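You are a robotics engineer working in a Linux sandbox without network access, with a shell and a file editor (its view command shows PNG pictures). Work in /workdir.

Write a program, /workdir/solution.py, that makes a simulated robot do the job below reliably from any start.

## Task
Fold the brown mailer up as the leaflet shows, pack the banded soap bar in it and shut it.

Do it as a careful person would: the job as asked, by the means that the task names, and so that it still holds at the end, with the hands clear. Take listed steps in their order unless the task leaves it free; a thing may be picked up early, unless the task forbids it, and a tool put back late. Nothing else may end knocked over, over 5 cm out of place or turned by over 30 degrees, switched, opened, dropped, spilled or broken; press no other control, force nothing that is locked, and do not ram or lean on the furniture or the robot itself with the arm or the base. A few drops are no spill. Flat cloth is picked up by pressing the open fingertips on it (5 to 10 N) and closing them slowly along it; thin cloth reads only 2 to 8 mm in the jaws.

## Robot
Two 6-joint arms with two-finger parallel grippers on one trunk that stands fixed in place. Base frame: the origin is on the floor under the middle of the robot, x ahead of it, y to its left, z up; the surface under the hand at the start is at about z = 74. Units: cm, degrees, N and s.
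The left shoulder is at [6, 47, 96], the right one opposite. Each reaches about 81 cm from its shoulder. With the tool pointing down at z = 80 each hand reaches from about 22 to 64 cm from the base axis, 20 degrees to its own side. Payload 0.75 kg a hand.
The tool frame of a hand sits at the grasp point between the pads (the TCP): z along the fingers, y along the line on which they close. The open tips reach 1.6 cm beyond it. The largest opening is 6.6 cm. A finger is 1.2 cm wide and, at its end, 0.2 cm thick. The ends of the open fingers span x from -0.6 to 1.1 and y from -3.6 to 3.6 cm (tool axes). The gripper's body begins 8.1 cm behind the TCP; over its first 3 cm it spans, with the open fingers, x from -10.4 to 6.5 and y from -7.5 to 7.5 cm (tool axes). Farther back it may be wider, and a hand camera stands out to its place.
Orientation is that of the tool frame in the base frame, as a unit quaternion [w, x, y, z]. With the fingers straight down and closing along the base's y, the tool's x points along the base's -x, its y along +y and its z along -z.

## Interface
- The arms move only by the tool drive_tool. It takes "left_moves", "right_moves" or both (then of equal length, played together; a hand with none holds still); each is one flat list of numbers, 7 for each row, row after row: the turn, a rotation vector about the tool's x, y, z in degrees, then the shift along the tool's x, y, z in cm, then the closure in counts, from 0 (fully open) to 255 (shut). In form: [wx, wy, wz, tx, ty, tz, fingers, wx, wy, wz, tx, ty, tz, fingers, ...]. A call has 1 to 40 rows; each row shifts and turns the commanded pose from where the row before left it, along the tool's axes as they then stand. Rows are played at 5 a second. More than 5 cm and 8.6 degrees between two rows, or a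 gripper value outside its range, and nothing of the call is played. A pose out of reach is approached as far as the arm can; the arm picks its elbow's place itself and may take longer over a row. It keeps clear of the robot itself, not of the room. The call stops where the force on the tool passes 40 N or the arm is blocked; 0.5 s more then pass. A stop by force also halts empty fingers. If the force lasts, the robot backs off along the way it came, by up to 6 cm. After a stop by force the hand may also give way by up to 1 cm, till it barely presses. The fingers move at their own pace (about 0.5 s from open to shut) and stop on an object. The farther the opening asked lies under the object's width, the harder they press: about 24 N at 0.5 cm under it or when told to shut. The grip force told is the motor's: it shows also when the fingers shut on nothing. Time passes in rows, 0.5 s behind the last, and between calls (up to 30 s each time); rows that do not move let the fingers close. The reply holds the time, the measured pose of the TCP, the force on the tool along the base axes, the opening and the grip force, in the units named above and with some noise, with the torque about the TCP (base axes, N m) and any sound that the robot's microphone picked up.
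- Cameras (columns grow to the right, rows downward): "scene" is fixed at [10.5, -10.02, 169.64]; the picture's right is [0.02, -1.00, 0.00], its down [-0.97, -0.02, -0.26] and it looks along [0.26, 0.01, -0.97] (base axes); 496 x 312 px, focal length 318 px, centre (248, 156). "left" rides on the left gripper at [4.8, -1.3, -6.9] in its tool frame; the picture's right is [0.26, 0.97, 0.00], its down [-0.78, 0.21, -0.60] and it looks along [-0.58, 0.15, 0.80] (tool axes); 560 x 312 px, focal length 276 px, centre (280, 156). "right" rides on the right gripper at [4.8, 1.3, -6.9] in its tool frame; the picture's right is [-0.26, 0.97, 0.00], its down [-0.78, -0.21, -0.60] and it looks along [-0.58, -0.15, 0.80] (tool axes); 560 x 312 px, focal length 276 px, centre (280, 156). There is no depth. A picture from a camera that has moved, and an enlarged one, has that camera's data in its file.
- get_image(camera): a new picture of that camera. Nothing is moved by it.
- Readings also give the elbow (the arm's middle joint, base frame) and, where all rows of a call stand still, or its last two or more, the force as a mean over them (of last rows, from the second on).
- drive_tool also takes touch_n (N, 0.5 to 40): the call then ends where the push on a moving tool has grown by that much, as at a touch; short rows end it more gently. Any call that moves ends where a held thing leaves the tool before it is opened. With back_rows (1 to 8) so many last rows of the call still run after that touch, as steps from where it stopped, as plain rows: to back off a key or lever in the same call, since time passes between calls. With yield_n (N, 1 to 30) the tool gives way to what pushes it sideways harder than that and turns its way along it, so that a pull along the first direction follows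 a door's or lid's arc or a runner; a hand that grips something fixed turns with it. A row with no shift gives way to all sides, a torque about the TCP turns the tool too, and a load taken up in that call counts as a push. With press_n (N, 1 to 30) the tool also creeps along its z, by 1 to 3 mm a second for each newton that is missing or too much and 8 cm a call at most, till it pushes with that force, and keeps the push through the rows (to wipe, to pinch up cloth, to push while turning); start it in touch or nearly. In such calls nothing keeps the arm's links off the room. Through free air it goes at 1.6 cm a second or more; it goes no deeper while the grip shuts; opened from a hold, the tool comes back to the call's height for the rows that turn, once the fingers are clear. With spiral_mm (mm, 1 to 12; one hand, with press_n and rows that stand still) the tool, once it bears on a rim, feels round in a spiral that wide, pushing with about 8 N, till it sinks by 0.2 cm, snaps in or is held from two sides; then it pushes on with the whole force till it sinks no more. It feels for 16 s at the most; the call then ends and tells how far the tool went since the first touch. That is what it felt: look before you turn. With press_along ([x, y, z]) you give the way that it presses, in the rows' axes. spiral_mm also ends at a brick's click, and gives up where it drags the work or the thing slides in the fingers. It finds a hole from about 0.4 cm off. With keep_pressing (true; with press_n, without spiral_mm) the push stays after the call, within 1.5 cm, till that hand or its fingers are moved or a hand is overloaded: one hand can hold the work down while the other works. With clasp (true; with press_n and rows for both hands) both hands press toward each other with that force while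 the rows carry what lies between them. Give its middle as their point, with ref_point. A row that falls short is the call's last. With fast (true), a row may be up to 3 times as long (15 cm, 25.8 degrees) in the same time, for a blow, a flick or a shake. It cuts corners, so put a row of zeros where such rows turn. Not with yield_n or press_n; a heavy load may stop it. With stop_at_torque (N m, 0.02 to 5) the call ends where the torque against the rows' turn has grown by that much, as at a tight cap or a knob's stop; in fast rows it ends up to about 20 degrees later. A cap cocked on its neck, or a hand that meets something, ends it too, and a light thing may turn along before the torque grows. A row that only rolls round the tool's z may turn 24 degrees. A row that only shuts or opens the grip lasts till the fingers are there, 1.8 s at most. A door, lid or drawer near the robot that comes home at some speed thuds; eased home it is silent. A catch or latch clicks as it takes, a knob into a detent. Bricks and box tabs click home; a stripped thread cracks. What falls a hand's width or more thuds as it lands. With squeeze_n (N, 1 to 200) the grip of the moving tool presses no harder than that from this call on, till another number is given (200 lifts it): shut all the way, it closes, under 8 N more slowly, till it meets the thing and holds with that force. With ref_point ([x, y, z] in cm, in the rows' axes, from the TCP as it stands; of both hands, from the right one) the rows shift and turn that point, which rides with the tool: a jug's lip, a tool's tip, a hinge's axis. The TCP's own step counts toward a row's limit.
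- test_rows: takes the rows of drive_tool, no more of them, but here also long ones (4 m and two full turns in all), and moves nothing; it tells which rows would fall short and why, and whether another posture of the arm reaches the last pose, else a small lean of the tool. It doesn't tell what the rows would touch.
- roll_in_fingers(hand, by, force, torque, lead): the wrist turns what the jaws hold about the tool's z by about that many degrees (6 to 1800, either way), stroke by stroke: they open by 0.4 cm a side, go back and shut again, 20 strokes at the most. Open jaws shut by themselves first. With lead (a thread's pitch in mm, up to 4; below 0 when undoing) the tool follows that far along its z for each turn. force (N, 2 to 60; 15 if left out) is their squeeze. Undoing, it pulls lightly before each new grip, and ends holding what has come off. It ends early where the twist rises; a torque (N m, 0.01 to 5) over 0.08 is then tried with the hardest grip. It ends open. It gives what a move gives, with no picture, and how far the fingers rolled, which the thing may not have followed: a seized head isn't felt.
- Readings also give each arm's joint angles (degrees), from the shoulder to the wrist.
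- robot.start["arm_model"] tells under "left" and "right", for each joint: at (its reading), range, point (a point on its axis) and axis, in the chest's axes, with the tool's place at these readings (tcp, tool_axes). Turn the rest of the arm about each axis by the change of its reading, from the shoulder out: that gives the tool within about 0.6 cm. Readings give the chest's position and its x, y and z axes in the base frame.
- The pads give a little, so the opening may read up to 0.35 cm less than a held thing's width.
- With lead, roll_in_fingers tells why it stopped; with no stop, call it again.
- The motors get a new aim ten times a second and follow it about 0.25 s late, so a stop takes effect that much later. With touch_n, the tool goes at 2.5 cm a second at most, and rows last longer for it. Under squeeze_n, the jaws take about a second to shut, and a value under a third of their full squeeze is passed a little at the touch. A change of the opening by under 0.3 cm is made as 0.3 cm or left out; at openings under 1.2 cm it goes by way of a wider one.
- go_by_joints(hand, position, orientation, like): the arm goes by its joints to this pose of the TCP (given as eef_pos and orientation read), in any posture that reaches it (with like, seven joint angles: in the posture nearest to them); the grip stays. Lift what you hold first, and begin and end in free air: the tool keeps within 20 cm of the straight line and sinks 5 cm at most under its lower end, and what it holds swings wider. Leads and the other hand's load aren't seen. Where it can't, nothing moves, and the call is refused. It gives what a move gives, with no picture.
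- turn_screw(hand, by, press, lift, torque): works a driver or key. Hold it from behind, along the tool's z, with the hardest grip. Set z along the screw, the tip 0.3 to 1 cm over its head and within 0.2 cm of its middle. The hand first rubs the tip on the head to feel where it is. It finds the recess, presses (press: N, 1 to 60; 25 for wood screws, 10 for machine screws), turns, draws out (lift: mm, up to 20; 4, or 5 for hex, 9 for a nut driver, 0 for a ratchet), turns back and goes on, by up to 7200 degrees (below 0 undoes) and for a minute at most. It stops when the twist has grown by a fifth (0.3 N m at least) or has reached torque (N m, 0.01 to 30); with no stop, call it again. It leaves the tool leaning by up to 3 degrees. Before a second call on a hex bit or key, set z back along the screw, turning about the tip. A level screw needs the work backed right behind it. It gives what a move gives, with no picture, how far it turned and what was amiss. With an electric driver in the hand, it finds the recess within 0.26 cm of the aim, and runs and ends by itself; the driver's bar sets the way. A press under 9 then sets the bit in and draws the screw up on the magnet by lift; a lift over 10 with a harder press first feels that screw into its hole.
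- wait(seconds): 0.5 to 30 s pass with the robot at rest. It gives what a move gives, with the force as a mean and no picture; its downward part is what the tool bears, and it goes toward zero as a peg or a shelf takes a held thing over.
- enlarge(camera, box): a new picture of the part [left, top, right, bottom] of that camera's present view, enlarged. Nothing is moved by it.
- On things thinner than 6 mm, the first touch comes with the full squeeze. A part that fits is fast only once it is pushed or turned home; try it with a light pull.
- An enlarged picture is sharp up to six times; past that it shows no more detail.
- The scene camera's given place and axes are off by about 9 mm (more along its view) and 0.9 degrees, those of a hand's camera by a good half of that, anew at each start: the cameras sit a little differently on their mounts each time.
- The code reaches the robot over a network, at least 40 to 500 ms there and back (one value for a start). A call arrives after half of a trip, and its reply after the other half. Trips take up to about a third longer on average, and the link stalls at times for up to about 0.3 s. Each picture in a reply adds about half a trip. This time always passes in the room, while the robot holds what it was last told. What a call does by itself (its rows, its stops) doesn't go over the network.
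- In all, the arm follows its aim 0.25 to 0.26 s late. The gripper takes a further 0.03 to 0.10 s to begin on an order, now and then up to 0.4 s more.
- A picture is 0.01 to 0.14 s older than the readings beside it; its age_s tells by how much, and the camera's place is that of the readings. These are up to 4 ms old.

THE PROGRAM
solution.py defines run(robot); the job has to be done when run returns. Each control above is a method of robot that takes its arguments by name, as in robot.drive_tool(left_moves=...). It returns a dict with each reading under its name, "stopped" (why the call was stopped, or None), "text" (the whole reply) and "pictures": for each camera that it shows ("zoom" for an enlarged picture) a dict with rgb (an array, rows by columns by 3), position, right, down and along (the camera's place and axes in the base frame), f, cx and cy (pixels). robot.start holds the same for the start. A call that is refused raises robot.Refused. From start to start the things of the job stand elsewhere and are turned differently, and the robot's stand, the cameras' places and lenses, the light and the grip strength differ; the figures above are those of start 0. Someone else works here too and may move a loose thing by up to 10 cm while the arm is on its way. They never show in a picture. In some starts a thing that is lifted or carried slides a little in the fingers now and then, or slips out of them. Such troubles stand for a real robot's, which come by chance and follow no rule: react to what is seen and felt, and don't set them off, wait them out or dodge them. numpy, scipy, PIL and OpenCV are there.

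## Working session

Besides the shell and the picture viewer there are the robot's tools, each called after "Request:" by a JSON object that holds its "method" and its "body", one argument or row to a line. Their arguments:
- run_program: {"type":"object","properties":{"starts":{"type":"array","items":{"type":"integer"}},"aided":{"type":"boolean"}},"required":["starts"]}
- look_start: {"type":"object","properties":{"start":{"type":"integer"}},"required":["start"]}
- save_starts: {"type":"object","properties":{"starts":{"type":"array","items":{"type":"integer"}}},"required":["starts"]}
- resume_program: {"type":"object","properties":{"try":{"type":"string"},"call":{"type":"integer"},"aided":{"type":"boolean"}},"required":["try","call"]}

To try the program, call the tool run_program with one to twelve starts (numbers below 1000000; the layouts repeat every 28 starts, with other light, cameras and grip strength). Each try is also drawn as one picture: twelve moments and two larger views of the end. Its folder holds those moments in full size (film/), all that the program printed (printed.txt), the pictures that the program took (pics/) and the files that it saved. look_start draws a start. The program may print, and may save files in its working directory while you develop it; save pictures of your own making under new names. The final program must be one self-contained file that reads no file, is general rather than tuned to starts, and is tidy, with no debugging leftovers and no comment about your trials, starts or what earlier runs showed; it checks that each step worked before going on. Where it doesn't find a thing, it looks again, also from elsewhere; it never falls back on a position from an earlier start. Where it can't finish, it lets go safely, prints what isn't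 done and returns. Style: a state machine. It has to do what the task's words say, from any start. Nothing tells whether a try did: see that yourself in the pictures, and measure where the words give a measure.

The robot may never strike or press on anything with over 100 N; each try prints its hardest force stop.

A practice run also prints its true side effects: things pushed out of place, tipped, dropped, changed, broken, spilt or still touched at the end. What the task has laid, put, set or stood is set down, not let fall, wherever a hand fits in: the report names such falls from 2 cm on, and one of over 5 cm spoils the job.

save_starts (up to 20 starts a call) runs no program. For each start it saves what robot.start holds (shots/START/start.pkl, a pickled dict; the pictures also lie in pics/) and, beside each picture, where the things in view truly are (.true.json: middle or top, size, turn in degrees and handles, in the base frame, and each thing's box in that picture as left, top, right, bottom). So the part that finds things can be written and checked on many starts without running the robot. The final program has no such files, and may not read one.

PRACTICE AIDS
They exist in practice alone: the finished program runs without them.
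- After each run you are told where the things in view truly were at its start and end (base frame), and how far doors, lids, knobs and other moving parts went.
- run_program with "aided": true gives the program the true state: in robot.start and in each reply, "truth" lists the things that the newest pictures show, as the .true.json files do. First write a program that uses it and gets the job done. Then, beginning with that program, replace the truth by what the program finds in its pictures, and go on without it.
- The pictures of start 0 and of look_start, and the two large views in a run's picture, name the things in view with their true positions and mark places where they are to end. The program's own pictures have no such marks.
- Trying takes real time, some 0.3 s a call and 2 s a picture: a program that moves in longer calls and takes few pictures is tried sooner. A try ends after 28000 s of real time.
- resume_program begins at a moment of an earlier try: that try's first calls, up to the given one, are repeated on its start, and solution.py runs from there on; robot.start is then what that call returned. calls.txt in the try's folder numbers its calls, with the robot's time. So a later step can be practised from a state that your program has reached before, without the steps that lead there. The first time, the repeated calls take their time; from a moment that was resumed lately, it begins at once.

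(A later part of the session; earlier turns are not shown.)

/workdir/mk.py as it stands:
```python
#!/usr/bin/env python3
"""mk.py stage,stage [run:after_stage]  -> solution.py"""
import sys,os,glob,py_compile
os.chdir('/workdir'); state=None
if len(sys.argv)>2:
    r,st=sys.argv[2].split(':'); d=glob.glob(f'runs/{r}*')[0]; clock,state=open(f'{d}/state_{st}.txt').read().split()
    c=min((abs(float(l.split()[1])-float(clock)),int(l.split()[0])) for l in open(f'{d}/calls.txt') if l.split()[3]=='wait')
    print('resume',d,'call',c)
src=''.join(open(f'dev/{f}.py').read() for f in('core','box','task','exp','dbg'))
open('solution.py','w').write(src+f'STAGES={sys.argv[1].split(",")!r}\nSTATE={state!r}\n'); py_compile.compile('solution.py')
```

```bash
cd /workdir; ls; wc -l dev/*.py mk.py mock.py; cat dev/core.py
```

```text
__pycache__
dev
geo1.py
mk.py
mk.sh
mock.py
pics
rect.py
runs
sheet.py
shots
solution.py
start0
   16 dev/an1.py
   26 dev/an2.py
   42 dev/an3.py
   29 dev/an4.py
   22 dev/an5.py
   63 dev/box.py
   51 dev/coll.py
  350 dev/core.py
   59 dev/dbg.py
   10 dev/e1.py
   28 dev/e10.py
   16 dev/e11.py
   19 dev/e2.py
   12 dev/e3.py
   32 dev/e4.py
   28 dev/e5.py
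   21 dev/e6.py
   28 dev/e7.py
   29 dev/e8.py
   20 dev/e9.py
    0 dev/exp.py
   33 dev/kin.py
  112 dev/lib0.py
   18 dev/scan.py
  157 dev/task.py
   71 dev/vis0.py
   10 mk.py
   61 mock.py
 1363 total
import cv2
import numpy as np
from scipy import ndimage
from scipy.optimize import least_squares
from scipy.spatial.transform import Rotation

HANDS = ("left", "right")
SIDE = {"left": 1, "right": -1}
TABLE = 74.0
UP = np.array([0.0, 0.0, 1.0])


class Trouble(Exception):
    """A step did not come out as it should."""


class Slipped(Trouble):
    """What a hand held has left its fingers."""


# ---------------------------------------------------------------- geometry

def vec(*values):
    return np.array(values, float)


def unit(v):
    v = np.asarray(v, float)
    return v / np.linalg.norm(v)


def cross(a, b):
    return a[..., [1, 2, 0]] * b[..., [2, 0, 1]] - a[..., [2, 0, 1]] * b[..., [1, 2, 0]]


def turn(rotvec):
    """Rotation matrix of a rotation vector given in degrees."""
    x, y, z = rotvec
    size = (x * x + y * y + z * z) ** 0.5
    if size < 1e-9:
        return np.eye(3)
    k = np.array([[0, -z, y], [z, 0, -x], [-y, x, 0]]) / size
    angle = np.radians(size)
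    return np.eye(3) + np.sin(angle) * k + (1 - np.cos(angle)) * (k @ k)


def rotvec(R):
    """Rotation vector, in degrees, of a rotation matrix."""
    v = vec(R[2, 1] - R[1, 2], R[0, 2] - R[2, 0], R[1, 0] - R[0, 1]) / 2
    sine, cosine = np.sqrt(v @ v), (R[0, 0] + R[1, 1] + R[2, 2] - 1) / 2
    if cosine < -0.9:
        return np.degrees(Rotation.from_matrix(R).as_rotvec())
    return np.degrees(v * (np.arctan2(sine, cosine) / sine if sine > 1e-9 else 1.0))


def rx(a):
    return turn((a, 0, 0))


def ry(a):
    return turn((0, a, 0))


def rz(a):
    return turn((0, 0, a))


def sin(a):
    return np.sin(np.radians(a))


def cos(a):
    return np.cos(np.radians(a))


def wrap(a):
    return (a + 180.0) % 360.0 - 180.0


def tool_axes(z, x):
    """Tool frame with the fingers along z and its x axis as near to x as can be."""
    z = unit(z)
    x = np.asarray(x, float)
    x = unit(x - z * (x @ z))
    return np.column_stack([x, cross(z, x), z])


DOWN = tool_axes((0, 0, -1), (-1, 0, 0))


# ---------------------------------------------------------------- arms

JOINTS = [0, 1, 3, 4, 5, 6]
FRICTION = vec(0.15, 0.75, 0.25, 0.15, 0.25, 0.15)       # lag of each joint, degrees
STIFFNESS = vec(43, 265, 227, 10.4, 37, 10.4) * 1.5      # N m / rad
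FULL_GAP = 6.6
OPEN, SHUT = 0, 255
TIP = vec(0.45, 0.0, 1.6)                                # end of the shut fingers, tool axes


def finger_tip(finger, gap=FULL_GAP):
    """End of the pad of the finger on the tool's +y (1) or -y (-1) side."""
    return TIP + vec(0, finger * gap / 2, 0)


def closure(gap):
    return float(np.clip(SHUT * (1 - gap / FULL_GAP), OPEN, SHUT))


class Aim:
    """Where the tool point `at` is to be, the tool's axes, the closure, and the push there (N)."""

    def __init__(self, point, R, grip=None, at=TIP, push=(0, 0, 0)):
        self.point, self.R, self.grip = np.array(point, float), R, grip
        self.at, self.push = np.array(at, float), np.array(push, float)

    @property
    def tcp(self):
        return self.point - self.R @ self.at

    def but(self, shift=(0, 0, 0), **changes):
        fields = dict(point=self.point + shift, R=self.R, grip=self.grip, at=self.at, push=self.push)
        return Aim(**{**fields, **changes})


class Arm:
    """One arm: its kinematics, its calibration, and what it was last told."""

    def __init__(self, name, start):
        model = start["arm_model"][name]
        chest = vec(*start["chest position"])
        self.name = name
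        self.zero = vec(*model["at"])[JOINTS]
        self.limits = np.array(model["range"], float)[JOINTS]
        self.axes = np.array([unit(model["axis"][j]) for j in JOINTS])
        self.points = np.array(model["point"], float)[JOINTS] + chest
        self.home = (vec(*model["tcp"]) + chest, Rotation.from_matrix(np.array(model["tool_axes"]).T).as_matrix())
        self.offsets, self.shift = np.zeros(6), np.zeros(3)     # true angles and base against the readings
        self.bias, self.friction = np.zeros(6), FRICTION.copy()  # what a command has to lead by
        self.read(start)
        self.command = self.chain(self.q)[:2]
        self.aim = Aim(*self.pose(), OPEN, at=(0, 0, 0))
        self.goal = self.q.copy()

    def read(self, reply):
        w, x, y, z = reply[self.name + "_orientation"]
        angles = vec(*reply[self.name + "_joint angles"])[JOINTS]
        self.q = self.solve(vec(*reply[self.name + "_eef_pos"]), Rotation.from_quat([x, y, z, w]).as_matrix(), angles)
        self.gap = reply[self.name + "_finger_gap"]
        self.force = vec(*reply[self.name + "_ft_force"])

    def chain(self, q):
        R, t = np.eye(3), np.zeros(3)
        axes, points = np.empty((6, 3)), np.empty((6, 3))
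        for j in range(6):
            axes[j], points[j] = R @ self.axes[j], R @ self.points[j] + t
            R = R @ turn(self.axes[j] * (q[j] - self.zero[j]))
            t = points[j] - R @ self.points[j]
        return R @ self.home[0] + t, R @ self.home[1], axes, points

    def solve(self, p, R, q):
        q = np.array(q, float)
        for _ in range(30):
            p1, R1, axes, points = self.chain(q)
            error = np.concatenate([p - p1, 20 * np.radians(rotvec(R @ R1.T))])
            if error @ error < 1e-5:
                break
            J = np.vstack([cross(axes, p1 - points).T, 20 * axes.T])
            step = np.linalg.solve(J.T @ J + 0.01 * np.eye(6), J.T @ error)
            q += np.degrees(step * min(1.0, 0.4 / max(np.abs(step).max(), 1e-9)))
        return q

    def pose(self, q=None):
        """True pose of the TCP at these joint readings."""
        p, R = self.chain((self.q if q is None else q) + self.offsets)[:2]
        return p + self.shift, R

    def where(self, at=None):
        p, R = self.pose()
        return p + R @ (self.aim.at if at is None else at)

    def miss(self):
        """From the aim to where its tool point truly is."""
        return self.where() - self.aim.point

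    def posture(self, p, R):
        """Rough joint angles for a pose: elbow up, wrist bent downward."""
        wrist = p - 20 * R[:, 2] - self.points[1]
        reach = np.linalg.norm(wrist)
        half = np.degrees(np.arccos(min(reach / 60.6, 1.0)))
        rise = np.degrees(np.arcsin(wrist[2] / reach))
        q = vec(np.degrees(np.arctan2(wrist[1], wrist[0])) * self.axes[0, 2], 78.7 - rise - half, 2 * half + 11.3, 0, 0, 0)
        axes = self.chain(q)[2]
        forearm = unit(axes[3] * np.sign(axes[3] @ wrist))
        under = cross(axes[4], forearm)
        q[3] = np.degrees(np.arctan2(R[:, 2] @ cross(axes[3], under), R[:, 2] @ under))
        q[4] = np.degrees(np.arccos(np.clip(R[:, 2] @ forearm, -1, 1)))
        _, bent, axes, _ = self.chain(q)
        q[5] = rotvec(R @ bent.T) @ axes[5]
        return q

    def readings_for(self, p, R, near=None):
        seed = self.posture(p - self.shift, R) if near is None else near + self.offsets
        q = self.solve(p - self.shift, R, seed) - self.offsets
        beyond = (q < self.limits[:, 0] + 2) | (q > self.limits[:, 1] - 2)
        if beyond.any() or np.linalg.norm(self.pose(q)[0] - p) > 0.1:
            raise Trouble(f"the {self.name} hand does not reach {np.round(p, 1)}")
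        return q

    def give(self, q, at, push):
        """How far the joints yield to their own weight and to a push at a tool point (degrees)."""
        p, R, axes, points = self.chain(q)
        levers = cross(axes, p + R @ at - points) / 100
        sag = cross(axes, p - 10 * R[:, 2] - points)[:, 2] * vec(0, 0.017, 0.02, 0.04, 0.05, 0)
        return np.degrees(levers @ push / STIFFNESS) + sag


class Hands:
    """Both arms, driven along true poses with their friction and sag made up for."""

    def __init__(self, robot):
        self.robot = robot
        self.arms = {name: Arm(name, robot.start) for name in HANDS}
        for arm in self.arms.values():
            arm.bias = -arm.give(arm.q, TIP, np.zeros(3))
        self.heard = []

    def __getitem__(self, name):
        return self.arms[name]

    def _take(self, reply):
        self.reply = reply
        for arm in self.arms.values():
            arm.read(reply)

    def _trace(self, ways, step):
        """Joint readings, tool point, push and closure for every row of the ways."""
        rows = {name: [] for name in ways}
        last = {name: self[name].aim for name in ways}
        q = {name: self[name].goal for name in ways}
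        for i in range(max(len(way) for way in ways.values())):
            legs, count = {}, 1
            for name, way in ways.items():
                a, b = last[name], way[min(i, len(way) - 1)]
                b = b.but(grip=a.grip) if b.grip is None else b
                begin, swing = a.tcp + a.R @ b.at, rotvec(a.R.T @ b.R)
                legs[name], last[name] = (a, b, begin, swing), b
                count = max(count, np.linalg.norm(b.point - begin) / step, np.linalg.norm(swing) / min(6.5, 6 * step),
                            np.linalg.norm(b.push - a.push) / 8)
            count = int(np.ceil(count - 1e-6))
            for name, (a, b, begin, swing) in legs.items():
                for f in np.arange(1, count + 1) / count:
                    R = a.R @ turn(swing * f)
                    q[name] = self[name].readings_for(begin + (b.point - begin) * f - R @ b.at, R, q[name])
                    rows[name].append((q[name], b.at, a.push + (b.push - a.push) * f, a.grip + (b.grip - a.grip) * f))
        return rows, last

    def _shorten(self, commands):
        """The same commands with rows put in wherever one would step too far."""
        short = {name: [] for name in commands}
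        last = {name: self[name].command for name in commands}
        for row in zip(*commands.values()):
            steps = {name: (p - last[name][0], rotvec(last[name][1].T @ R), grip) for name, (p, R, grip) in zip(commands, row)}
            count = int(max(max(np.linalg.norm(shift) / 4.8, np.linalg.norm(swing) / 8.4) for shift, swing, _ in steps.values())) + 1
            for name, (shift, swing, grip) in steps.items():
                p, R = last[name]
                short[name] += [(p + shift * f, R @ turn(swing * f), grip) for f in np.arange(1, count + 1) / count]
                last[name] = short[name][-1][:2]
        return short

    def _play(self, commands, **options):
        """Send commanded poses (p, R, closure), as many for each hand, as rows."""
        commands = self._shorten(commands)
        count = len(next(iter(commands.values())))
        for first in range(0, count, 40):
            moves, ends = {}, {}
            for name, poses in commands.items():
                (p0, R0), flat = self[name].command, []
                for p, R, grip in poses[first:first + 40]:
                    flat += [*rotvec(R0.T @ R), *(R0.T @ (p - p0)), grip]
                    p0, R0 = p, R
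                moves[name + "_moves"], ends[name] = [float(v) for v in flat], (p0, R0)
            self._take(self.robot.drive_tool(**moves, **options))
            if self.reply["stopped"]:
                for name in commands:
                    self._restart(self[name])
                if "left the tool" in self.reply["stopped"]:
                    raise Slipped("what was held has left the fingers")
                raise Trouble(f"a move was stopped: {self.reply['stopped']}")
            for name in commands:
                self[name].command = ends[name]

    @staticmethod
    def _restart(arm):
        """After a stop the command is where the hand is."""
        arm.command, arm.goal = arm.chain(arm.q)[:2], arm.q.copy()
        arm.aim = Aim(*arm.pose(), closure(arm.gap), at=(0, 0, 0))

    def _follow(self, rows, last, free, dwell, **options):
        commands, slip = {}, {}
        for name, trace in rows.items():
            arm, poses = self[name], []
            before, slip[name] = arm.q if free else arm.goal, np.zeros(6)
            for q, at, push, grip in trace:
                slip[name] = np.clip(slip[name] + (q - before) / 0.05, -1, 1)
                rest, before = q + arm.bias + arm.give(q, at, push), q
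                poses.append((*arm.chain(rest + arm.friction * slip[name])[:2], grip))
            commands[name] = poses + poses[-1:] * dwell + [(*arm.chain(rest)[:2], grip)]
        self._play(commands, **options)
        for name, trace in rows.items():
            arm = self[name]
            arm.aim, arm.goal = last[name], trace[-1][0]
            if free:
                short = np.clip(arm.goal - arm.q, -1.0, 1.0)
                arm.bias += 0.35 * short
                arm.friction = np.clip(arm.friction + 0.15 * short * slip[name], 0.3 * FRICTION, 2.5 * FRICTION)

    def move(self, ways, step=2.5, free=True, dwell=1, **options):
        """Move each named hand straight through its aims, `step` cm a row. In free air the miss is learnt."""
        ways = {name: [way] if isinstance(way, Aim) else list(way) for name, way in ways.items()}
        self._follow(*self._trace(ways, step), free, dwell, **options)

    def travel(self, ways):
        """Swing each named hand through its aims by the joints."""
        ways = {name: [way] if isinstance(way, Aim) else list(way) for name, way in ways.items()}
        rows, last = {name: [] for name in ways}, {name: self[name].aim for name in ways}
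        q = {name: self[name].goal for name in ways}
        for i in range(max(len(way) for way in ways.values())):
            legs, count = {}, 1
            for name, way in ways.items():
                arm, a, b = self[name], last[name], way[min(i, len(way) - 1)]
                last[name] = b = b.but(grip=a.grip) if b.grip is None else b
                legs[name] = (q[name], arm.readings_for(b.tcp, b.R), a.grip, b)
                q[name] = legs[name][1]
                poses = [arm.chain(v)[:2] for v in np.linspace(*legs[name][:2], 9)]
                for (p0, R0), (p1, R1) in zip(poses, poses[1:]):
                    count = max(count, 8 * np.linalg.norm(p1 - p0) / 3.0, 8 * np.linalg.norm(rotvec(R0.T @ R1)) / 6.5)
            count = int(np.ceil(count))
            for name, (begin, end, grip, b) in legs.items():
                rows[name] += [(begin + (end - begin) * f, b.at, np.zeros(3), grip + (b.grip - grip) * f)
                               for f in np.arange(1, count + 1) / count]
        self._follow(rows, last, True, 1)

    def settle(self, *names, within=0.12):
        """Bring hands that stand in free air onto their aims."""
        for _ in range(6):
            off = [name for name in names if np.linalg.norm(self[name].miss()) > within]
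            if not off:
                return
            self.move({name: self[name].aim for name in off})
```

```bash
cd /workdir; cat dev/box.py dev/task.py dev/dbg.py mk.py
```

```text
# ---------------------------------------------------------------- the mailer

CARD = 0.3


def _panels():
    """name: (parent, a point on its crease, the way out across the crease, outline) on the flat blank."""
    def across(*half):
        return [*half, *[(x, -y) for x, y in half[::-1]]]

    def along(*half):
        return [*half, *[(-x, y) for x, y in half[::-1]]]

    panels = {
        "base": (None, (-5.15, 0), (1, 0), across((-5.15, 8.82), (5.14, 8.82))),
        "front": ("base", (-5.15, 0), (-1, 0), across((-10.6, 8.55), (-5.15, 8.55))),
        "back": ("base", (5.14, 0), (1, 0), across((5.14, 8.55), (10.65, 8.55))),
        "lid": ("back", (10.65, 0), (1, 0), across((10.65, 7.8), (20.61, 7.8))),
        "tuck": ("lid", (20.61, 0), (1, 0), across((20.61, 7.3), (23.6, 7.3), (24.5, 7.05), (25.2, 6.4), (25.45, 5.5))),
    }
    ear = [(5.5, 8.5), (5.5, 12.95), (5.85, 13.3), (8.85, 13.3), (10.3, 10.7), (10.45, 8.5)]
    wing = [(10.8, 7.72), (10.9, 8.2), (11.4, 9.3), (12.3, 10.35), (13.6, 11.4), (15.25, 12.38), (18.35, 12.38), (20.0, 7.72)]
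    for side, s in SIDE.items():
        for name, parent, crease, outline in (
                ("front ear", "front", 8.5, [(-x, y) for x, y in ear]),
                ("back ear", "back", 8.5, ear),
                ("wing", "lid", 7.72, wing),
                ("outer", "base", 8.82, along((-5.25, 8.82), (-5.25, 14.34))),
                ("top", f"{side} outer", 14.34, along((-4.92, 14.34), (-4.92, 15.01))),
                ("inner", f"{side} top", 15.01, along((-4.92, 15.01), (-4.6, 20.38)))):
            panels[f"{side} {name}"] = (parent, (0, s * crease), (0, s), [(x, s * y) for x, y in outline])
    return panels


PANELS = _panels()


class Mailer:
    """Where the mailer's base lies, and how far each crease is folded."""

    def __init__(self, x, y, yaw):
        self.centre, self.yaw = vec(x, y, TABLE), yaw
        self.folds = dict.fromkeys(PANELS, 0.0)     # under "base": its tilt about the front crease

    def frame(self, panel="base", folds=None):
        """Rotation and shift that take points of the flat blank to where that panel has them."""
        parent, crease, out, _ = PANELS[panel]
        R, t = self.frame(parent, folds) if parent else (rz(self.yaw), self.centre)
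        fold = turn(cross(vec(*out, 0), UP) * (folds or {}).get(panel, self.folds[panel]))
        pivot = vec(*crease, CARD / 2)
        return R @ fold, t + R @ (pivot - fold @ pivot)

    def point(self, x, y, z, panel="base", folds=None):
        R, t = self.frame(panel, folds)
        return t + R @ vec(x, y, z)

    def way(self, x, y, z):
        return rz(self.yaw) @ vec(x, y, z)

    def axes(self, z, x):
        return tool_axes(self.way(*z), self.way(*x))


# ---------------------------------------------------------------- the job

OTHER = {"left": "right", "right": "left"}
PLACE = vec(35.5, 1.0, 10.0)
SPRING = 18.0


def lean(forward, sideways):
    """Direction of fingers that point down, tipped this far ahead and to the left (degrees)."""
    size = np.hypot(forward, sideways)
    return vec(forward * sin(size) / max(size, 1e-9), sideways * sin(size) / max(size, 1e-9), -cos(size))


class Job:
    def __init__(self, robot):
        self.robot, self.hands = robot, Hands(robot)
        self.box = None

    def on(self, panel, folds, spot, R, grip=None, **more):
        return Aim(self.box.point(*spot, panel, folds), R, grip, **more)

    def park(self, *names):
        self.hands.travel({name: Aim((32, 2 + 28 * SIDE[name], 92), DOWN, OPEN) for name in names})

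    def approach(self, aims, back=6.0, near=1.0):
        """Bring hands from afar to just short of their aims, along the fingers."""
        self.hands.travel({name: aim.but(-back * aim.R[:, 2] + 2 * UP) for name, aim in aims.items()})
        self.hands.move({name: aim.but(-near * aim.R[:, 2]) for name, aim in aims.items()}, step=1.5)
        self.hands.settle(*aims)

    def withdraw(self, *names, back=6.0, up=2.0):
        ways = {}
        for name in names:
            aim = self.hands[name].aim.but(push=(0, 0, 0))
            ways[name] = [aim.but(-0.6 * aim.R[:, 2]), aim.but(-back * aim.R[:, 2] + up * UP)]
        self.hands.move(ways, step=1.5)

    def hold(self, name, aim, force=16.0):
        self.approach({name: aim})
        self.hands.move({name: [aim, aim.but(push=(0, 0, -force))]}, step=0.5, free=False)

    def drag(self):
        def aims(box, push=(0, 0, 0)):
            return {name: Aim(box.point(7.5, 10.5 * s, CARD), box.axes(lean(0, -12 * s), (-1, 0, 0)), SHUT, push=push)
                    for name, s in SIDE.items()}
        begin = vec(*self.box.centre[:2], self.box.yaw)
        self.approach(aims(self.box))
        self.hands.move(aims(self.box), step=0.5, free=False)
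        way = [aims(Mailer(*pose), (0, 0, -9)) for pose in np.linspace(begin, PLACE, 6)]
        self.hands.move({name: [both[name] for both in way] for name in HANDS}, step=0.6, free=False, dwell=2)
        lead = dict.fromkeys(HANDS, np.zeros(3))
        for _ in range(4):
            short = {name: (aim.point - self.hands[name].where()) * (1, 1, 0) for name, aim in way[-1].items()}
            if max(map(np.linalg.norm, short.values())) < 0.3:
                break
            lead = {name: lead[name] + short[name] for name in HANDS}
            self.hands.move({name: aim.but(lead[name]) for name, aim in way[-1].items()}, step=0.6, free=False, dwell=2)
        self.hands.move(way[-1], free=False)
        self.box = Mailer(*PLACE)
        self.withdraw(*HANDS)

    def pad(self, out, along=0.0, tilt=4.0, camera=1):
        """Axes of an open hand whose outer pad faces an edge that looks `out`, and which finger that is.

        The hand leans along the edge by `along`, and by `tilt` so that the inner finger rides higher."""
        out = self.box.way(*out, 0)
        edge = cross(out, UP) * camera
        R = turn(tilt * cross(UP, out)) @ tool_axes(-UP * cos(along) - edge * sin(along), edge)
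        return R, int(np.sign(R[:, 1] @ out))

    def together(self, name, way, step=1.0):
        """Move a hand that works on the mailer, while the hand that holds it down pushes back."""
        holder = self.hands[OTHER[name]].aim
        braced = [holder.but(push=holder.push * UP - 0.85 * aim.push * (1, 1, 0)) for aim in way]
        self.hands.move({name: way, OTHER[name]: braced}, step=step, free=False)

    def pry(self, name, panel, spot, out, folds, push=8.0, keep=8.0, lift=3.0, camera=1):
        """Seat a pad on the table against the edge at `spot`, which faces `out`, and lift it through the folds."""
        box, hands = self.box, self.hands
        R, finger = self.pad(unit(out), camera=camera)
        out = vec(*unit(out), 0)

        def aim(fold, off=0.0, force=0.0, up=0.0):
            axes = box.frame(panel, {**flat, **fold})[0]
            return self.on(panel, {**flat, **fold}, vec(*spot, 0) + off * out, R, closure(5.0), at=finger_tip(finger, 5.0),
                           push=-force * axes @ out + up * axes[:, 2])
        flat = dict.fromkeys(folds[0], 0.0)
        if np.linalg.norm(hands[name].where() - aim({}).point) > 6:
            self.approach({name: aim({}, 0.5)})
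        else:
            hands.move({name: aim({}, 0.5).but(0.8 * UP)}, step=1.0)
            hands.settle(name)
        self.together(name, [aim({}, 0.5), aim({}, 0.5, 0, -7), aim({}, 0, 0, -7), aim({}, 0, push / 2, -7),
                             aim({}, 0, push, -7), aim({}, 0, push, -16)], step=0.4)
        self.together(name, [aim({}, 0, push)] + [aim(fold, 0, keep if i else push, lift) for i, fold in enumerate(folds)], step=0.6)
        self.note("pried", name, cam=False)
        self.together(name, [aim(folds[-1], 0, keep / 2), aim(folds[-1]), aim(folds[-1], 1.5)])

    def sweep(self, name, panel, crease, spot, out, begin, end, along, force, overlap=1.5, gaps=(FULL_GAP, FULL_GAP), dwell=0):
        """Push a raised panel on about `crease`, with a pad behind its edge at `spot`, and let it spring back."""
        box, hands = self.box, self.hands
        R, finger = self.pad(out, along, camera=SIDE[name] * -out[0])
        out = vec(*out, 0)

        def aim(angle, off=0.0, load=0.0):
            fold, gap = {crease: angle}, np.interp(angle, (30, 100), gaps)
            axes = box.frame(panel, fold)[0]
            result = self.on(panel, fold, vec(*spot, 0) - (angle > 90) * overlap * out, R, closure(gap), at=finger_tip(finger, gap))
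            result.point += off * box.way(*out) - (angle <= 90) * overlap * UP
            result.point[2] = max(result.point[2], TABLE + 0.35)
            result.push = load * force * (axes[:, 2] - 0.3 * axes @ out) - load * np.interp(angle, (20, 50), (4.5, 0)) * axes @ out
            return result
        rest = 0.6 * (min(end, 140) - 13)
        clear = aim(begin, 1.5)
        if np.linalg.norm(hands[name].where() - clear.point) > 8:
            hands.travel({name: clear.but((overlap + 3) * UP)})
        hands.move({name: [clear.but((overlap + 1) * UP), clear]}, step=1.5)
        self.together(name, [aim(begin), aim(begin + 1, 0, 1)] + [aim(a, 0, 1) for a in np.linspace(begin + 8, end, 9)], step=1.5)
        if dwell:
            self.robot.wait(seconds=dwell)
        self.note("swept", name, cam=False)
        self.together(name, [aim(a) for a in np.linspace(end - 5, rest, 5)] + [aim(rest, 1.5), aim(rest, 1.5).but((overlap + 2) * UP)], step=2.5)

    def s_drag(self):
        self.drag()
        self.park(*HANDS)
        self.look()

    def s_front(self):
        box, hands = self.box, self.hands
        R = box.axes(lean(-20, -28), (-0.5, -0.87, 0))
        self.hold("left", Aim(box.point(-0.3, -2.0, CARD), R, SHUT), 20)
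        for top in (20, 50):
            self.pry("right", "front", (-10.6, -2.3), (-1, 0), [{"front": a} for a in np.linspace(2, top, 6)], camera=-1)
            self.note("free", cam=False)
        self.withdraw("left", back=2.0, up=1.0)
        self.hold("left", Aim(box.point(3.4, -1.0, CARD), R, SHUT), 20)
        self.sweep("right", "front", "front", (-10.6, -4.5), (-1, 0), 22, 143, 15, 5.0, overlap=1.1, gaps=(5.0, 2.5), dwell=3)
        self.withdraw(*HANDS)
        self.park(*HANDS)
        self.look()

    def s_back(self):
        box, hands = self.box, self.hands
        self.hold("right", Aim(box.point(0.5, 2.5, CARD), box.axes(lean(0, 20), (0.94, -0.34, 0)), SHUT), 20)
        self.pry("left", "left wing", (18.95, 10.75), (0.94, 0.34), [{"back": a, "lid": b, "left wing": c} for a, b, c in ((1, 1, 1), (4, 4, 5), (10, 9, 10), (17, 14, 14), (24, 17, 15), (32, 19, 15))], push=6, keep=4.5, lift=1.0, camera=-1)
        self.look()
        self.sweep("left", "left wing", "back", (19.2, 10.5), (1, 0), box.folds["back"], 72, 20, 1.3, overlap=1.2)
        self.look()
        self.withdraw("right", back=7)
        self.hold("right", Aim(box.point(-2, -13.3, CARD), box.axes(lean(0, 40), (-1, 0, 0)), SHUT), 20)
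        self.sweep("left", "tuck", "back", (25.45, 2.0), (1, 0), box.folds["back"], 144, 28, 1.2, dwell=3)
        self.withdraw(*HANDS)
        self.park(*HANDS)
        self.look()

# ---------------------------------------------------------------- development aids
import pickle, time, base64, zlib
from PIL import Image
np.set_printoptions(precision=2,suppress=True,linewidth=200)
NAMES={'front wall':'front','back wall':'back','lid':'lid','tuck flap':'tuck'}
for _s in HANDS: NAMES.update({f'{_s} outer wall':f'{_s} outer',f'{_s} wall top':f'{_s} top',f'{_s} inner wall':f'{_s} inner',f'{_s} lid wing':f'{_s} wing',f'{_s} front ear':f'{_s} front ear',f'{_s} back ear':f'{_s} back ear'})
def short(k): return k if ' ' not in k else k[0].upper()+''.join(w[0] for w in k.split()[1:])
CAL5={'left':([-1.32,-0.05,-0.6,3.87,-1.38,1.66],[-0.96,0.24,-0.08]),'right':([-0.21,-0.04,-0.06,0.91,-3.68,0.61],[-1.23,-0.22,0.02])}
class Dev(Job):
    """the job run on the truth"""
    def __init__(s,robot,state=None):
        s.n=0; s.sc=None; s.things={}; s.out=open('out.txt','w')
        if state:
            s.robot=robot; d=pickle.loads(zlib.decompress(base64.b64decode(state)))
            s.hands=Hands.__new__(Hands); s.hands.robot=robot; s.hands.arms={}
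            for h,v in d['arms'].items():
                a=Arm.__new__(Arm); a.__dict__.update(v); a.aim=Aim(**v['aim']); s.hands.arms[h]=a
            s.box=Mailer(0,0,0); s.box.__dict__.update(d['box']); s.__dict__.update(d['job'])
            return
        Job.__init__(s,robot); s.box=Mailer(0,0,0); s.take(robot.start)
        for h,(o,sh) in CAL5.items():
            a=s.hands[h]; a.offsets=np.array(o); a.shift=np.array(sh); a.aim=Aim(*a.pose(),OPEN,at=(0,0,0))
    def say(s,*a): print(*a,file=s.out,flush=True)
    def save(s,tag):
        arms={h:{**a.__dict__,'aim':{k:getattr(a.aim,k) for k in('point','R','grip','at','push')}} for h,a in s.hands.arms.items()}
        job={k:v for k,v in s.__dict__.items() if k not in('robot','hands','box','out')}
        s.hands._take(s.robot.wait(seconds=0.5))
        open(f'state_{tag}.txt','w').write(f"{s.hands.reply['clock']} "+base64.b64encode(zlib.compress(pickle.dumps(dict(arms=arms,box=s.box.__dict__,job=job)))).decode())
    def take(s,r):
        fresh={}; names=[]
        for t in r.get('truth',[]):
            s.things[t['name']]=t; k=NAMES.get(t['name'][13:]); names.append(k or t['name'])
            if k: fresh[k]=t['now']
        s.box.folds.update(fresh); s.tilt=-1
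        if 'brown mailer' in names:
            t=s.things['brown mailer']; s.box.folds['base']=0; s.box.centre=vec(*t['centre'][:2],TABLE); s.box.yaw=s.box.yaw+(t['yaw']+90-s.box.yaw+90)%180-90; s.tilt=(t['tilt'],t['centre'][2])
        return fresh
    def snap(s,tag='',P=(3,0,4),half=15,cam=None,take=True):
        s.n+=1
        if cam: r=s.robot.get_image(camera=cam); p=r['pictures'][cam]
        else:
            if s.sc is None: s.sc={k:v for k,v in s.robot.get_image(camera='scene')['pictures']['scene'].items() if k!='rgb'}
            c=s.sc; q=s.box.point(*P)-c['position']; d=q@c['along']; u=c['cx']+c['f']*(q@c['right'])/d; v=c['cy']+c['f']*(q@c['down'])/d; h=half*c['f']/d
            r=s.robot.enlarge(camera='scene',box=[int(round(b)) for b in(max(0,u-h*1.59),max(0,v-h),min(496,u+h*1.59),min(312,v+h))]); p=r['pictures']['zoom']
        Image.fromarray(p['rgb']).save(f'v_{s.n:03d}_{tag}.png')
        keep=(s.box.centre.copy(),s.box.yaw,dict(s.box.folds)); fresh=s.take(r)
        s.say(f'[{s.n}]',tag,'M',s.box.centre[:2],round(s.box.yaw,1),s.tilt,' '.join(f'{short(k)}={v:.0f}' for k,v in sorted(fresh.items()) if abs(v)>1.5))
        if not take: s.box.centre,s.box.yaw=keep[:2]; s.box.folds.update(keep[2])
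    def look(s,*a,**k): s.snap('look',half=20)
    def note(s,tag,*names,cam=True):
        for n in names:
            a=s.hands[n]; s.say('  ',tag,n[0],'miss',a.miss(),'F',np.round(a.force),'gap',a.gap)
        s.snap(tag,cam=names[0] if cam is True and names else cam or None,take=False)
def run(robot):
    job=Dev(robot,STATE)
    if not STATE: job.park(*HANDS); job.look()
    for name in STAGES:
        getattr(job,'s_'+name)(); job.save(name)
#!/usr/bin/env python3
"""mk.py stage,stage [run:after_stage]  -> solution.py"""
import sys,os,glob,py_compile
os.chdir('/workdir'); state=None
if len(sys.argv)>2:
    r,st=sys.argv[2].split(':'); d=glob.glob(f'runs/{r}*')[0]; clock,state=open(f'{d}/state_{st}.txt').read().split()
    c=min((abs(float(l.split()[1])-float(clock)),int(l.split()[0])) for l in open(f'{d}/calls.txt') if l.split()[3]=='wait')
    print('resume',d,'call',c)
src=''.join(open(f'dev/{f}.py').read() for f in('core','box','task','exp','dbg'))
open('solution.py','w').write(src+f'STAGES={sys.argv[1].split(",")!r}\nSTATE={state!r}\n'); py_compile.compile('solution.py')
```

```bash
cd /workdir; cat mock.py dev/coll.py dev/scan.py; ls runs | tail -10; ls runs/046_start5; cat runs/046_start5/out.txt; ls start0/pics shots/5 shots/5/pics
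```

```text
#!/usr/bin/env python3
"""mock.py stages [first stage to report] [dx dy dyaw]: reach and clearances without the simulator"""
import sys,pickle,inspect
exec(''.join(open(f'/workdir/dev/{f}.py').read() for f in('core','box','task','exp','coll')))
np.set_printoptions(precision=0,suppress=True,linewidth=200)
stages=sys.argv[1].split(','); first=sys.argv[2] if len(sys.argv)>2 else stages[0]; off=[float(v) for v in sys.argv[3:6]] or [0,0,0]
class Rob:
    wait=lambda s,**k:None
    start=pickle.load(open('/workdir/shots/5/start.pkl','rb'))
frames=[]; loud=[False]; touched=[]
class Mock(Job):
    def look(s,*a,**k): pass
    def snap(s,*a,**k): s.note(a[0] if a else "")
    def say(s,*a): pass
    def note(s,tag,*a,**k):
        if loud[0]:
            im=draw_state(s.hands,s.box,{h:s.hands[h].q for h in HANDS},{h:s.hands[h].gap for h in HANDS}); cv2.putText(im,tag,(5,15),0,.5,(0,0,0)); frames.append(im)
    def on(s,panel,folds,*a,**k):
        r=Job.on(s,panel,folds,*a,**k); r.folds=folds; touched.clear(); touched.append(panel); return r
job=Mock(Rob()); H=job.hands; job.box=Mailer(32.4,-4.2,5)
move0=Hands.move
def follow(rows,last,free,dwell,**o):
    worst={}; q5=[]; n=len(next(iter(rows.values())))
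    for i in range(n):
        for h,tr in rows.items(): a=H[h]; a.q=a.goal=tr[i][0]; a.gap=FULL_GAP*(1-tr[i][3]/255); q5.append(a.q)
        if loud[0] and (i%2==0 or i==n-1) and (not tagged[0] or i==n-1):
            for k,v in clearances(H,job.box,{h:H[h].q for h in HANDS},{h:H[h].gap for h in HANDS},list(rows),getattr(job,'extra',{})).items(): worst[k]=min(worst.get(k,9),v)
    for h in rows: H[h].aim=last[h]
    acc[0]+=n; acc[1]+=q5
    for k,v in worst.items(): acc[2][k]=min(acc[2].get(k,9),v)
H._follow=follow; tagged=[False]; acc=[0,[],{}]
def report(names):
    q=np.array(acc[1]); bad={k:v for k,v in acc[2].items() if not('finger' in k and k.split('/')[1] in touched) and v<(0.25 if 'finger' in k and '/r.' not in k else 1.2)}
    warn=' '.join(f'q{j+1}={q[:,j].min():.0f}..{q[:,j].max():.0f}' for j,(lo,hi) in {1:(-50,64),2:(28,160),3:(-160,160),4:(14,120),5:(-165,165)}.items() if q[:,j].min()<lo or q[:,j].max()>hi)
    if loud[0] and (bad or warn):
        st=[f for f in inspect.stack()[2:] if f.function not in('<module>',)]
        print(' ','<'.join(f'{f.function}:{f.lineno-L0}' for f in st[:2]),''.join(n[0] for n in names),warn,' '.join(f'{k}={v:.1f}' for k,v in sorted(bad.items(),key=lambda t:t[1])[:7]))
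    acc[1]=[]; acc[2]={}
L0=sum(open(f'/workdir/dev/{f}.py').read().count('\n') for f in('core','box'))
def move(ways,**o):
    ways={h:[w] if isinstance(w,Aim) else list(w) for h,w in ways.items()}; keep=dict(job.box.folds)
    for i in range(max(map(len,ways.values()))):
        leg={h:w[min(i,len(w)-1)] for h,w in ways.items()}; tagged[0]=False
        for a in leg.values():
            if getattr(a,'folds',None): job.box.folds.update(a.folds); tagged[0]=True
        move0(H,leg,**o)
    tagged[0]=False; report(ways)
def travel(ways): Hands.travel(H,ways); report(ways)
H.move=move; H.travel=travel
job.park(*HANDS)
for name in stages:
    loud[0]|=name==first
    if loud[0]: print(name)
    n=acc[0]
    try: getattr(job,'s_'+name)()
    except Trouble as e:
        import traceback; print('TROUBLE',e,[f'{f.name}:{f.lineno-L0}' for f in traceback.extract_tb(e.__traceback__) if f.lineno>L0]); break
    if name=='drag': job.box.centre+=[off[0],off[1],0]; job.box.yaw+=off[2]
print('rows',acc[0])
if frames:
    frames=frames[:8]; frames+=[frames[0]*0+255]*(len(frames)%2); cv2.imwrite('/tmp/m.png',np.vstack([np.hstack(frames[i:i+2]) for i in range(0,len(frames),2)]))

# ---- clearance checks (development)
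from scipy.spatial import ConvexHull
import itertools
def _box(x,y,z): return np.array(list(itertools.product(x,y,z)),float)
def hand_parts(name,gap):
    g=gap/2; P={}
    for s in (1,-1):
        P[f'finger{s:+d}']=np.vstack([_box((-.15,1.05),(s*g,s*(g+.2)),(1.6,)),_box((-3.7,2.5),(s*(g+.4),s*(g+2.9)),(-5.3,)),_box((-3,1.5),(s*(g+.4),s*(g+2.6)),(-7.8,))])
    P['rail']=_box((-3,2.5),(-7.5,7.5),(-7.8,-10.6)); P['motor']=_box((-4.4,3.2),(-3.5,3.5),(-9,-21))
    P['dummy']=_box((-11,-4),(-2.4,2.4),(-8.3,-13.3)); c=-1.3*SIDE[name]; P['cam']=_box((2.5,6.5),(c-1.4,c+1.4),(-6.5,-9.7))
    return P
from scipy.optimize import nnls
def hull_dist(A,B):
    D=(A[:,None]-B[None]).reshape(-1,3); lam,_=nnls(np.vstack([D.T,np.full(len(D),1e3)]),np.array([0,0,0,1e3]))
    return float(np.linalg.norm(lam@D/lam.sum()))
def arm_world(arm,q,gap):
    p,R=arm.pose(q); W={k:v@R.T+p for k,v in hand_parts(arm.name,gap).items()}
    _,_,ax,pt=arm.chain(q+arm.offsets); wr=p-20*R[:,2]; el=pt[2]+arm.shift
    u=unit(wr-el); a=ax[2]; b=cross(u,a); W['forearm']=np.array([c+i*2.8*a+j*2.8*b for c in (el,wr+2*u) for i in(1,-1) for j in (1,-1)])
    return W
ROOM={'beam':_box((-10,17),(-70,70),(76,83.3)),'table':_box((19,80),(-80,23),(70,74)),'leaflet':np.array([(x,y,z) for y in(-20,18) for x,z in((62,74),(72,99),(82,74))],float),
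      'wood':_box((18,62),(24,80),(70,75.1)),'guests':_box((25.5,46),(-40,-34.3),(74,79.4))}
def box_world(m):
    return {k:np.array([m.point(x,y,z,k) for x,y in PANELS[k][3] for z in (0,CARD)]) for k in PANELS}
def clearances(H,m,qs,gaps,moving,extra={}):
    W={h:arm_world(H[h],qs[h],gaps[h]) for h in HANDS}; B=box_world(m) if m else {}; out={}
    def test(key,A,C):
        if (A.min(0)-C.max(0)).max()>2.5 or (C.min(0)-A.max(0)).max()>2.5: return
        out[key]=min(out.get(key,9),hull_dist(A,C))
    for h in moving:
        for k,A in W[h].items():
            for n,C in {**ROOM,**extra}.items():
                if n=='table':
                    if not k.startswith('finger'): out[f'{h[0]}.{k}/table']=A[:,2].min()-TABLE
                else: test(f'{h[0]}.{k}/{n}',A,C)
            for n,C in B.items():
                if C[:,2].max()>TABLE+0.5: test(f'{h[0]}.{k}/{n}',A,C)
    for k,A in W['left'].items():
        for n,C in W['right'].items(): test(f'l.{k}/r.{n}',A,C)
    return out
def draw_state(H,m,qs,gaps,extra={},size=420):
    objs=[(v,(150,150,150)) for k,v in ROOM.items() if k!='table']+[(v,(60,200,60)) for v in extra.values()]+[(v,(60,120,190)) for v in box_world(m).values()]
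    for h,c in (('left',(200,60,40)),('right',(40,40,200))): objs+=[(v,c) for v in arm_world(H[h],qs[h],gaps[h]).values()]
    ims=[]; c0=m.centre+[3,0,10]; sc=size/64
    for u,v in (((0,-1,0),(-1,0,0)),((0,-1,0),(0,0,-1)),((1,0,0),(0,0,-1))):
        im=np.full((size,size,3),255,np.uint8); Mx=np.array([u,v],float).T
        if v[2]: cv2.line(im,(0,int(size/2+10*sc)),(size,int(size/2+10*sc)),(0,0,0),1)
        for A,c in objs: cv2.polylines(im,[cv2.convexHull(((A-c0)@Mx*sc+size/2).astype(np.int32))],True,c,1,cv2.LINE_AA)
        ims.append(im if not v[2] else im[int(size*.2):int(size*.7)])
    return np.hstack([ims[0],np.vstack(ims[1:])[:size]])
import pickle,itertools,sys
exec(''.join(open(f'/workdir/dev/{f}.py').read() for f in('core','box','task','coll')))
np.set_printoptions(precision=0,suppress=True,linewidth=200)
class Rob:
    start=pickle.load(open('/workdir/shots/5/start.pkl','rb'))
job=Job(Rob()); H=job.hands; job.box=b=Mailer(*PLACE)
def qs_of(name,aim):
    q=H[name].readings_for(aim.tcp,aim.R)
    if not(14<q[4]<122 and abs(q[5])<165 and abs(q[3])<160 and q[2]>26): raise Trouble('posture')
    return q
def worst(aims,folds={},extra={},skip=()):
    b.folds=dict.fromkeys(PANELS,0.); b.folds.update(folds)
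    q={h:qs_of(h,a) for h,a in aims.items()}
    for h in HANDS:
        if h not in q: q[h]=H[h].readings_for(vec(32,2+28*SIDE[h],92),DOWN)
    c=clearances(H,b,q,{h:FULL_GAP*(1-aims[h].grip/255) if h in aims else 6.6 for h in HANDS},list(aims),extra)
    c={k:v for k,v in c.items() if not any(x in k for x in skip)}
    k=min(c,key=c.get); return c[k],k
037_start5
038_start5
039_start5
040_start5
041_start5
042_start5
043_start5
044_start5
045_start5
046_start5
calls.txt
film
film.png
out.txt
pics
printed.txt
solution.py
v_009_pried.png
v_010_look.png
v_011_swept.png
v_012_look.png
   pried l miss [-1.88 -2.05 -0.56] F [ 8. -8. -2.] gap 5.01
[9] pried M [35.7  0.5] 13.0 (0, 74.1) front=80
[10] look M [35.7  0.5] 13.0 (0, 74.1) front=80
   swept l miss [-0.57 -0.35 -0.01] F [-3.  2. -2.] gap 6.61
[11] swept M [35.9  0.4] 13.0 (0, 74.1) front=80
[12] look M [35.9  0.4] 13.0 (0, 74.1) front=80
shots/5:
pics
start.pkl

shots/5/pics:
000_left.json
000_left.png
000_left.true.json
000_right.json
000_right.png
000_right.true.json
000_scene.json
000_scene.png
000_scene.true.json

start0/pics:
000_left.json
000_left.png
000_right.json
000_right.png
000_scene.json
000_scene.png
```

View /workdir/start0/pics/000_scene.png

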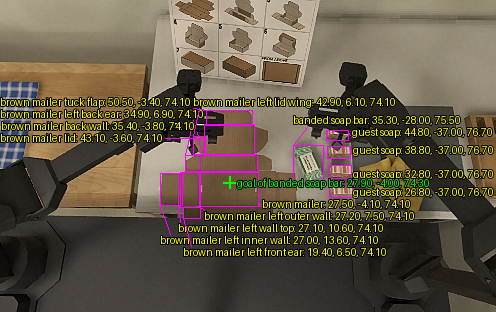

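View /workdir/runs/046_start5/v_010_look.png

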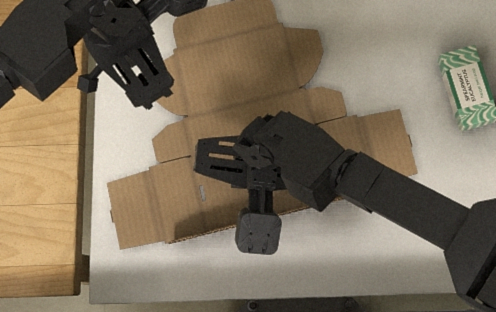

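```bash
cd /workdir; for r in runs/0{24..46}_start5; do echo "$r $(grep -h '^STAGES' $r/solution.py) $(grep -c '"base":' $r/solution.py)"; done; grep -l "def s_tilt\|def tilt\|def rock" runs/*/solution.py
```

```text
runs/024_start5 STAGES=['sets2'] 1
runs/025_start5 STAGES=['sets2'] 1
runs/026_start5 STAGES=['pry'] 1
runs/027_start5 STAGES=['pinch'] 1
runs/028_start5 STAGES=['pinch'] 1
runs/029_start5 STAGES=['pinch'] 1
runs/030_start5 STAGES=['side'] 1
runs/031_start5 STAGES=['pinch'] 1
runs/032_start5 STAGES=['drag', 'drag', 'lift'] 3
runs/033_start5 STAGES=['lift'] 3
runs/034_start5 STAGES=['four'] 3
runs/035_start5 STAGES=['four'] 3
runs/036_start5 STAGES=['t1'] 3
runs/037_start5 STAGES=['front'] 2
runs/038_start5 STAGES=['t1'] 2
runs/039_start5 STAGES=['t1'] 2
runs/040_start5 STAGES=['front'] 2
runs/041_start5 STAGES=['front'] 2
runs/042_start5 STAGES=['drag', 'front'] 2
runs/043_start5 STAGES=['front', 'back'] 2
runs/044_start5 STAGES=['back'] 2
runs/045_start5 STAGES=['back'] 2
runs/046_start5 STAGES=['back'] 2
```

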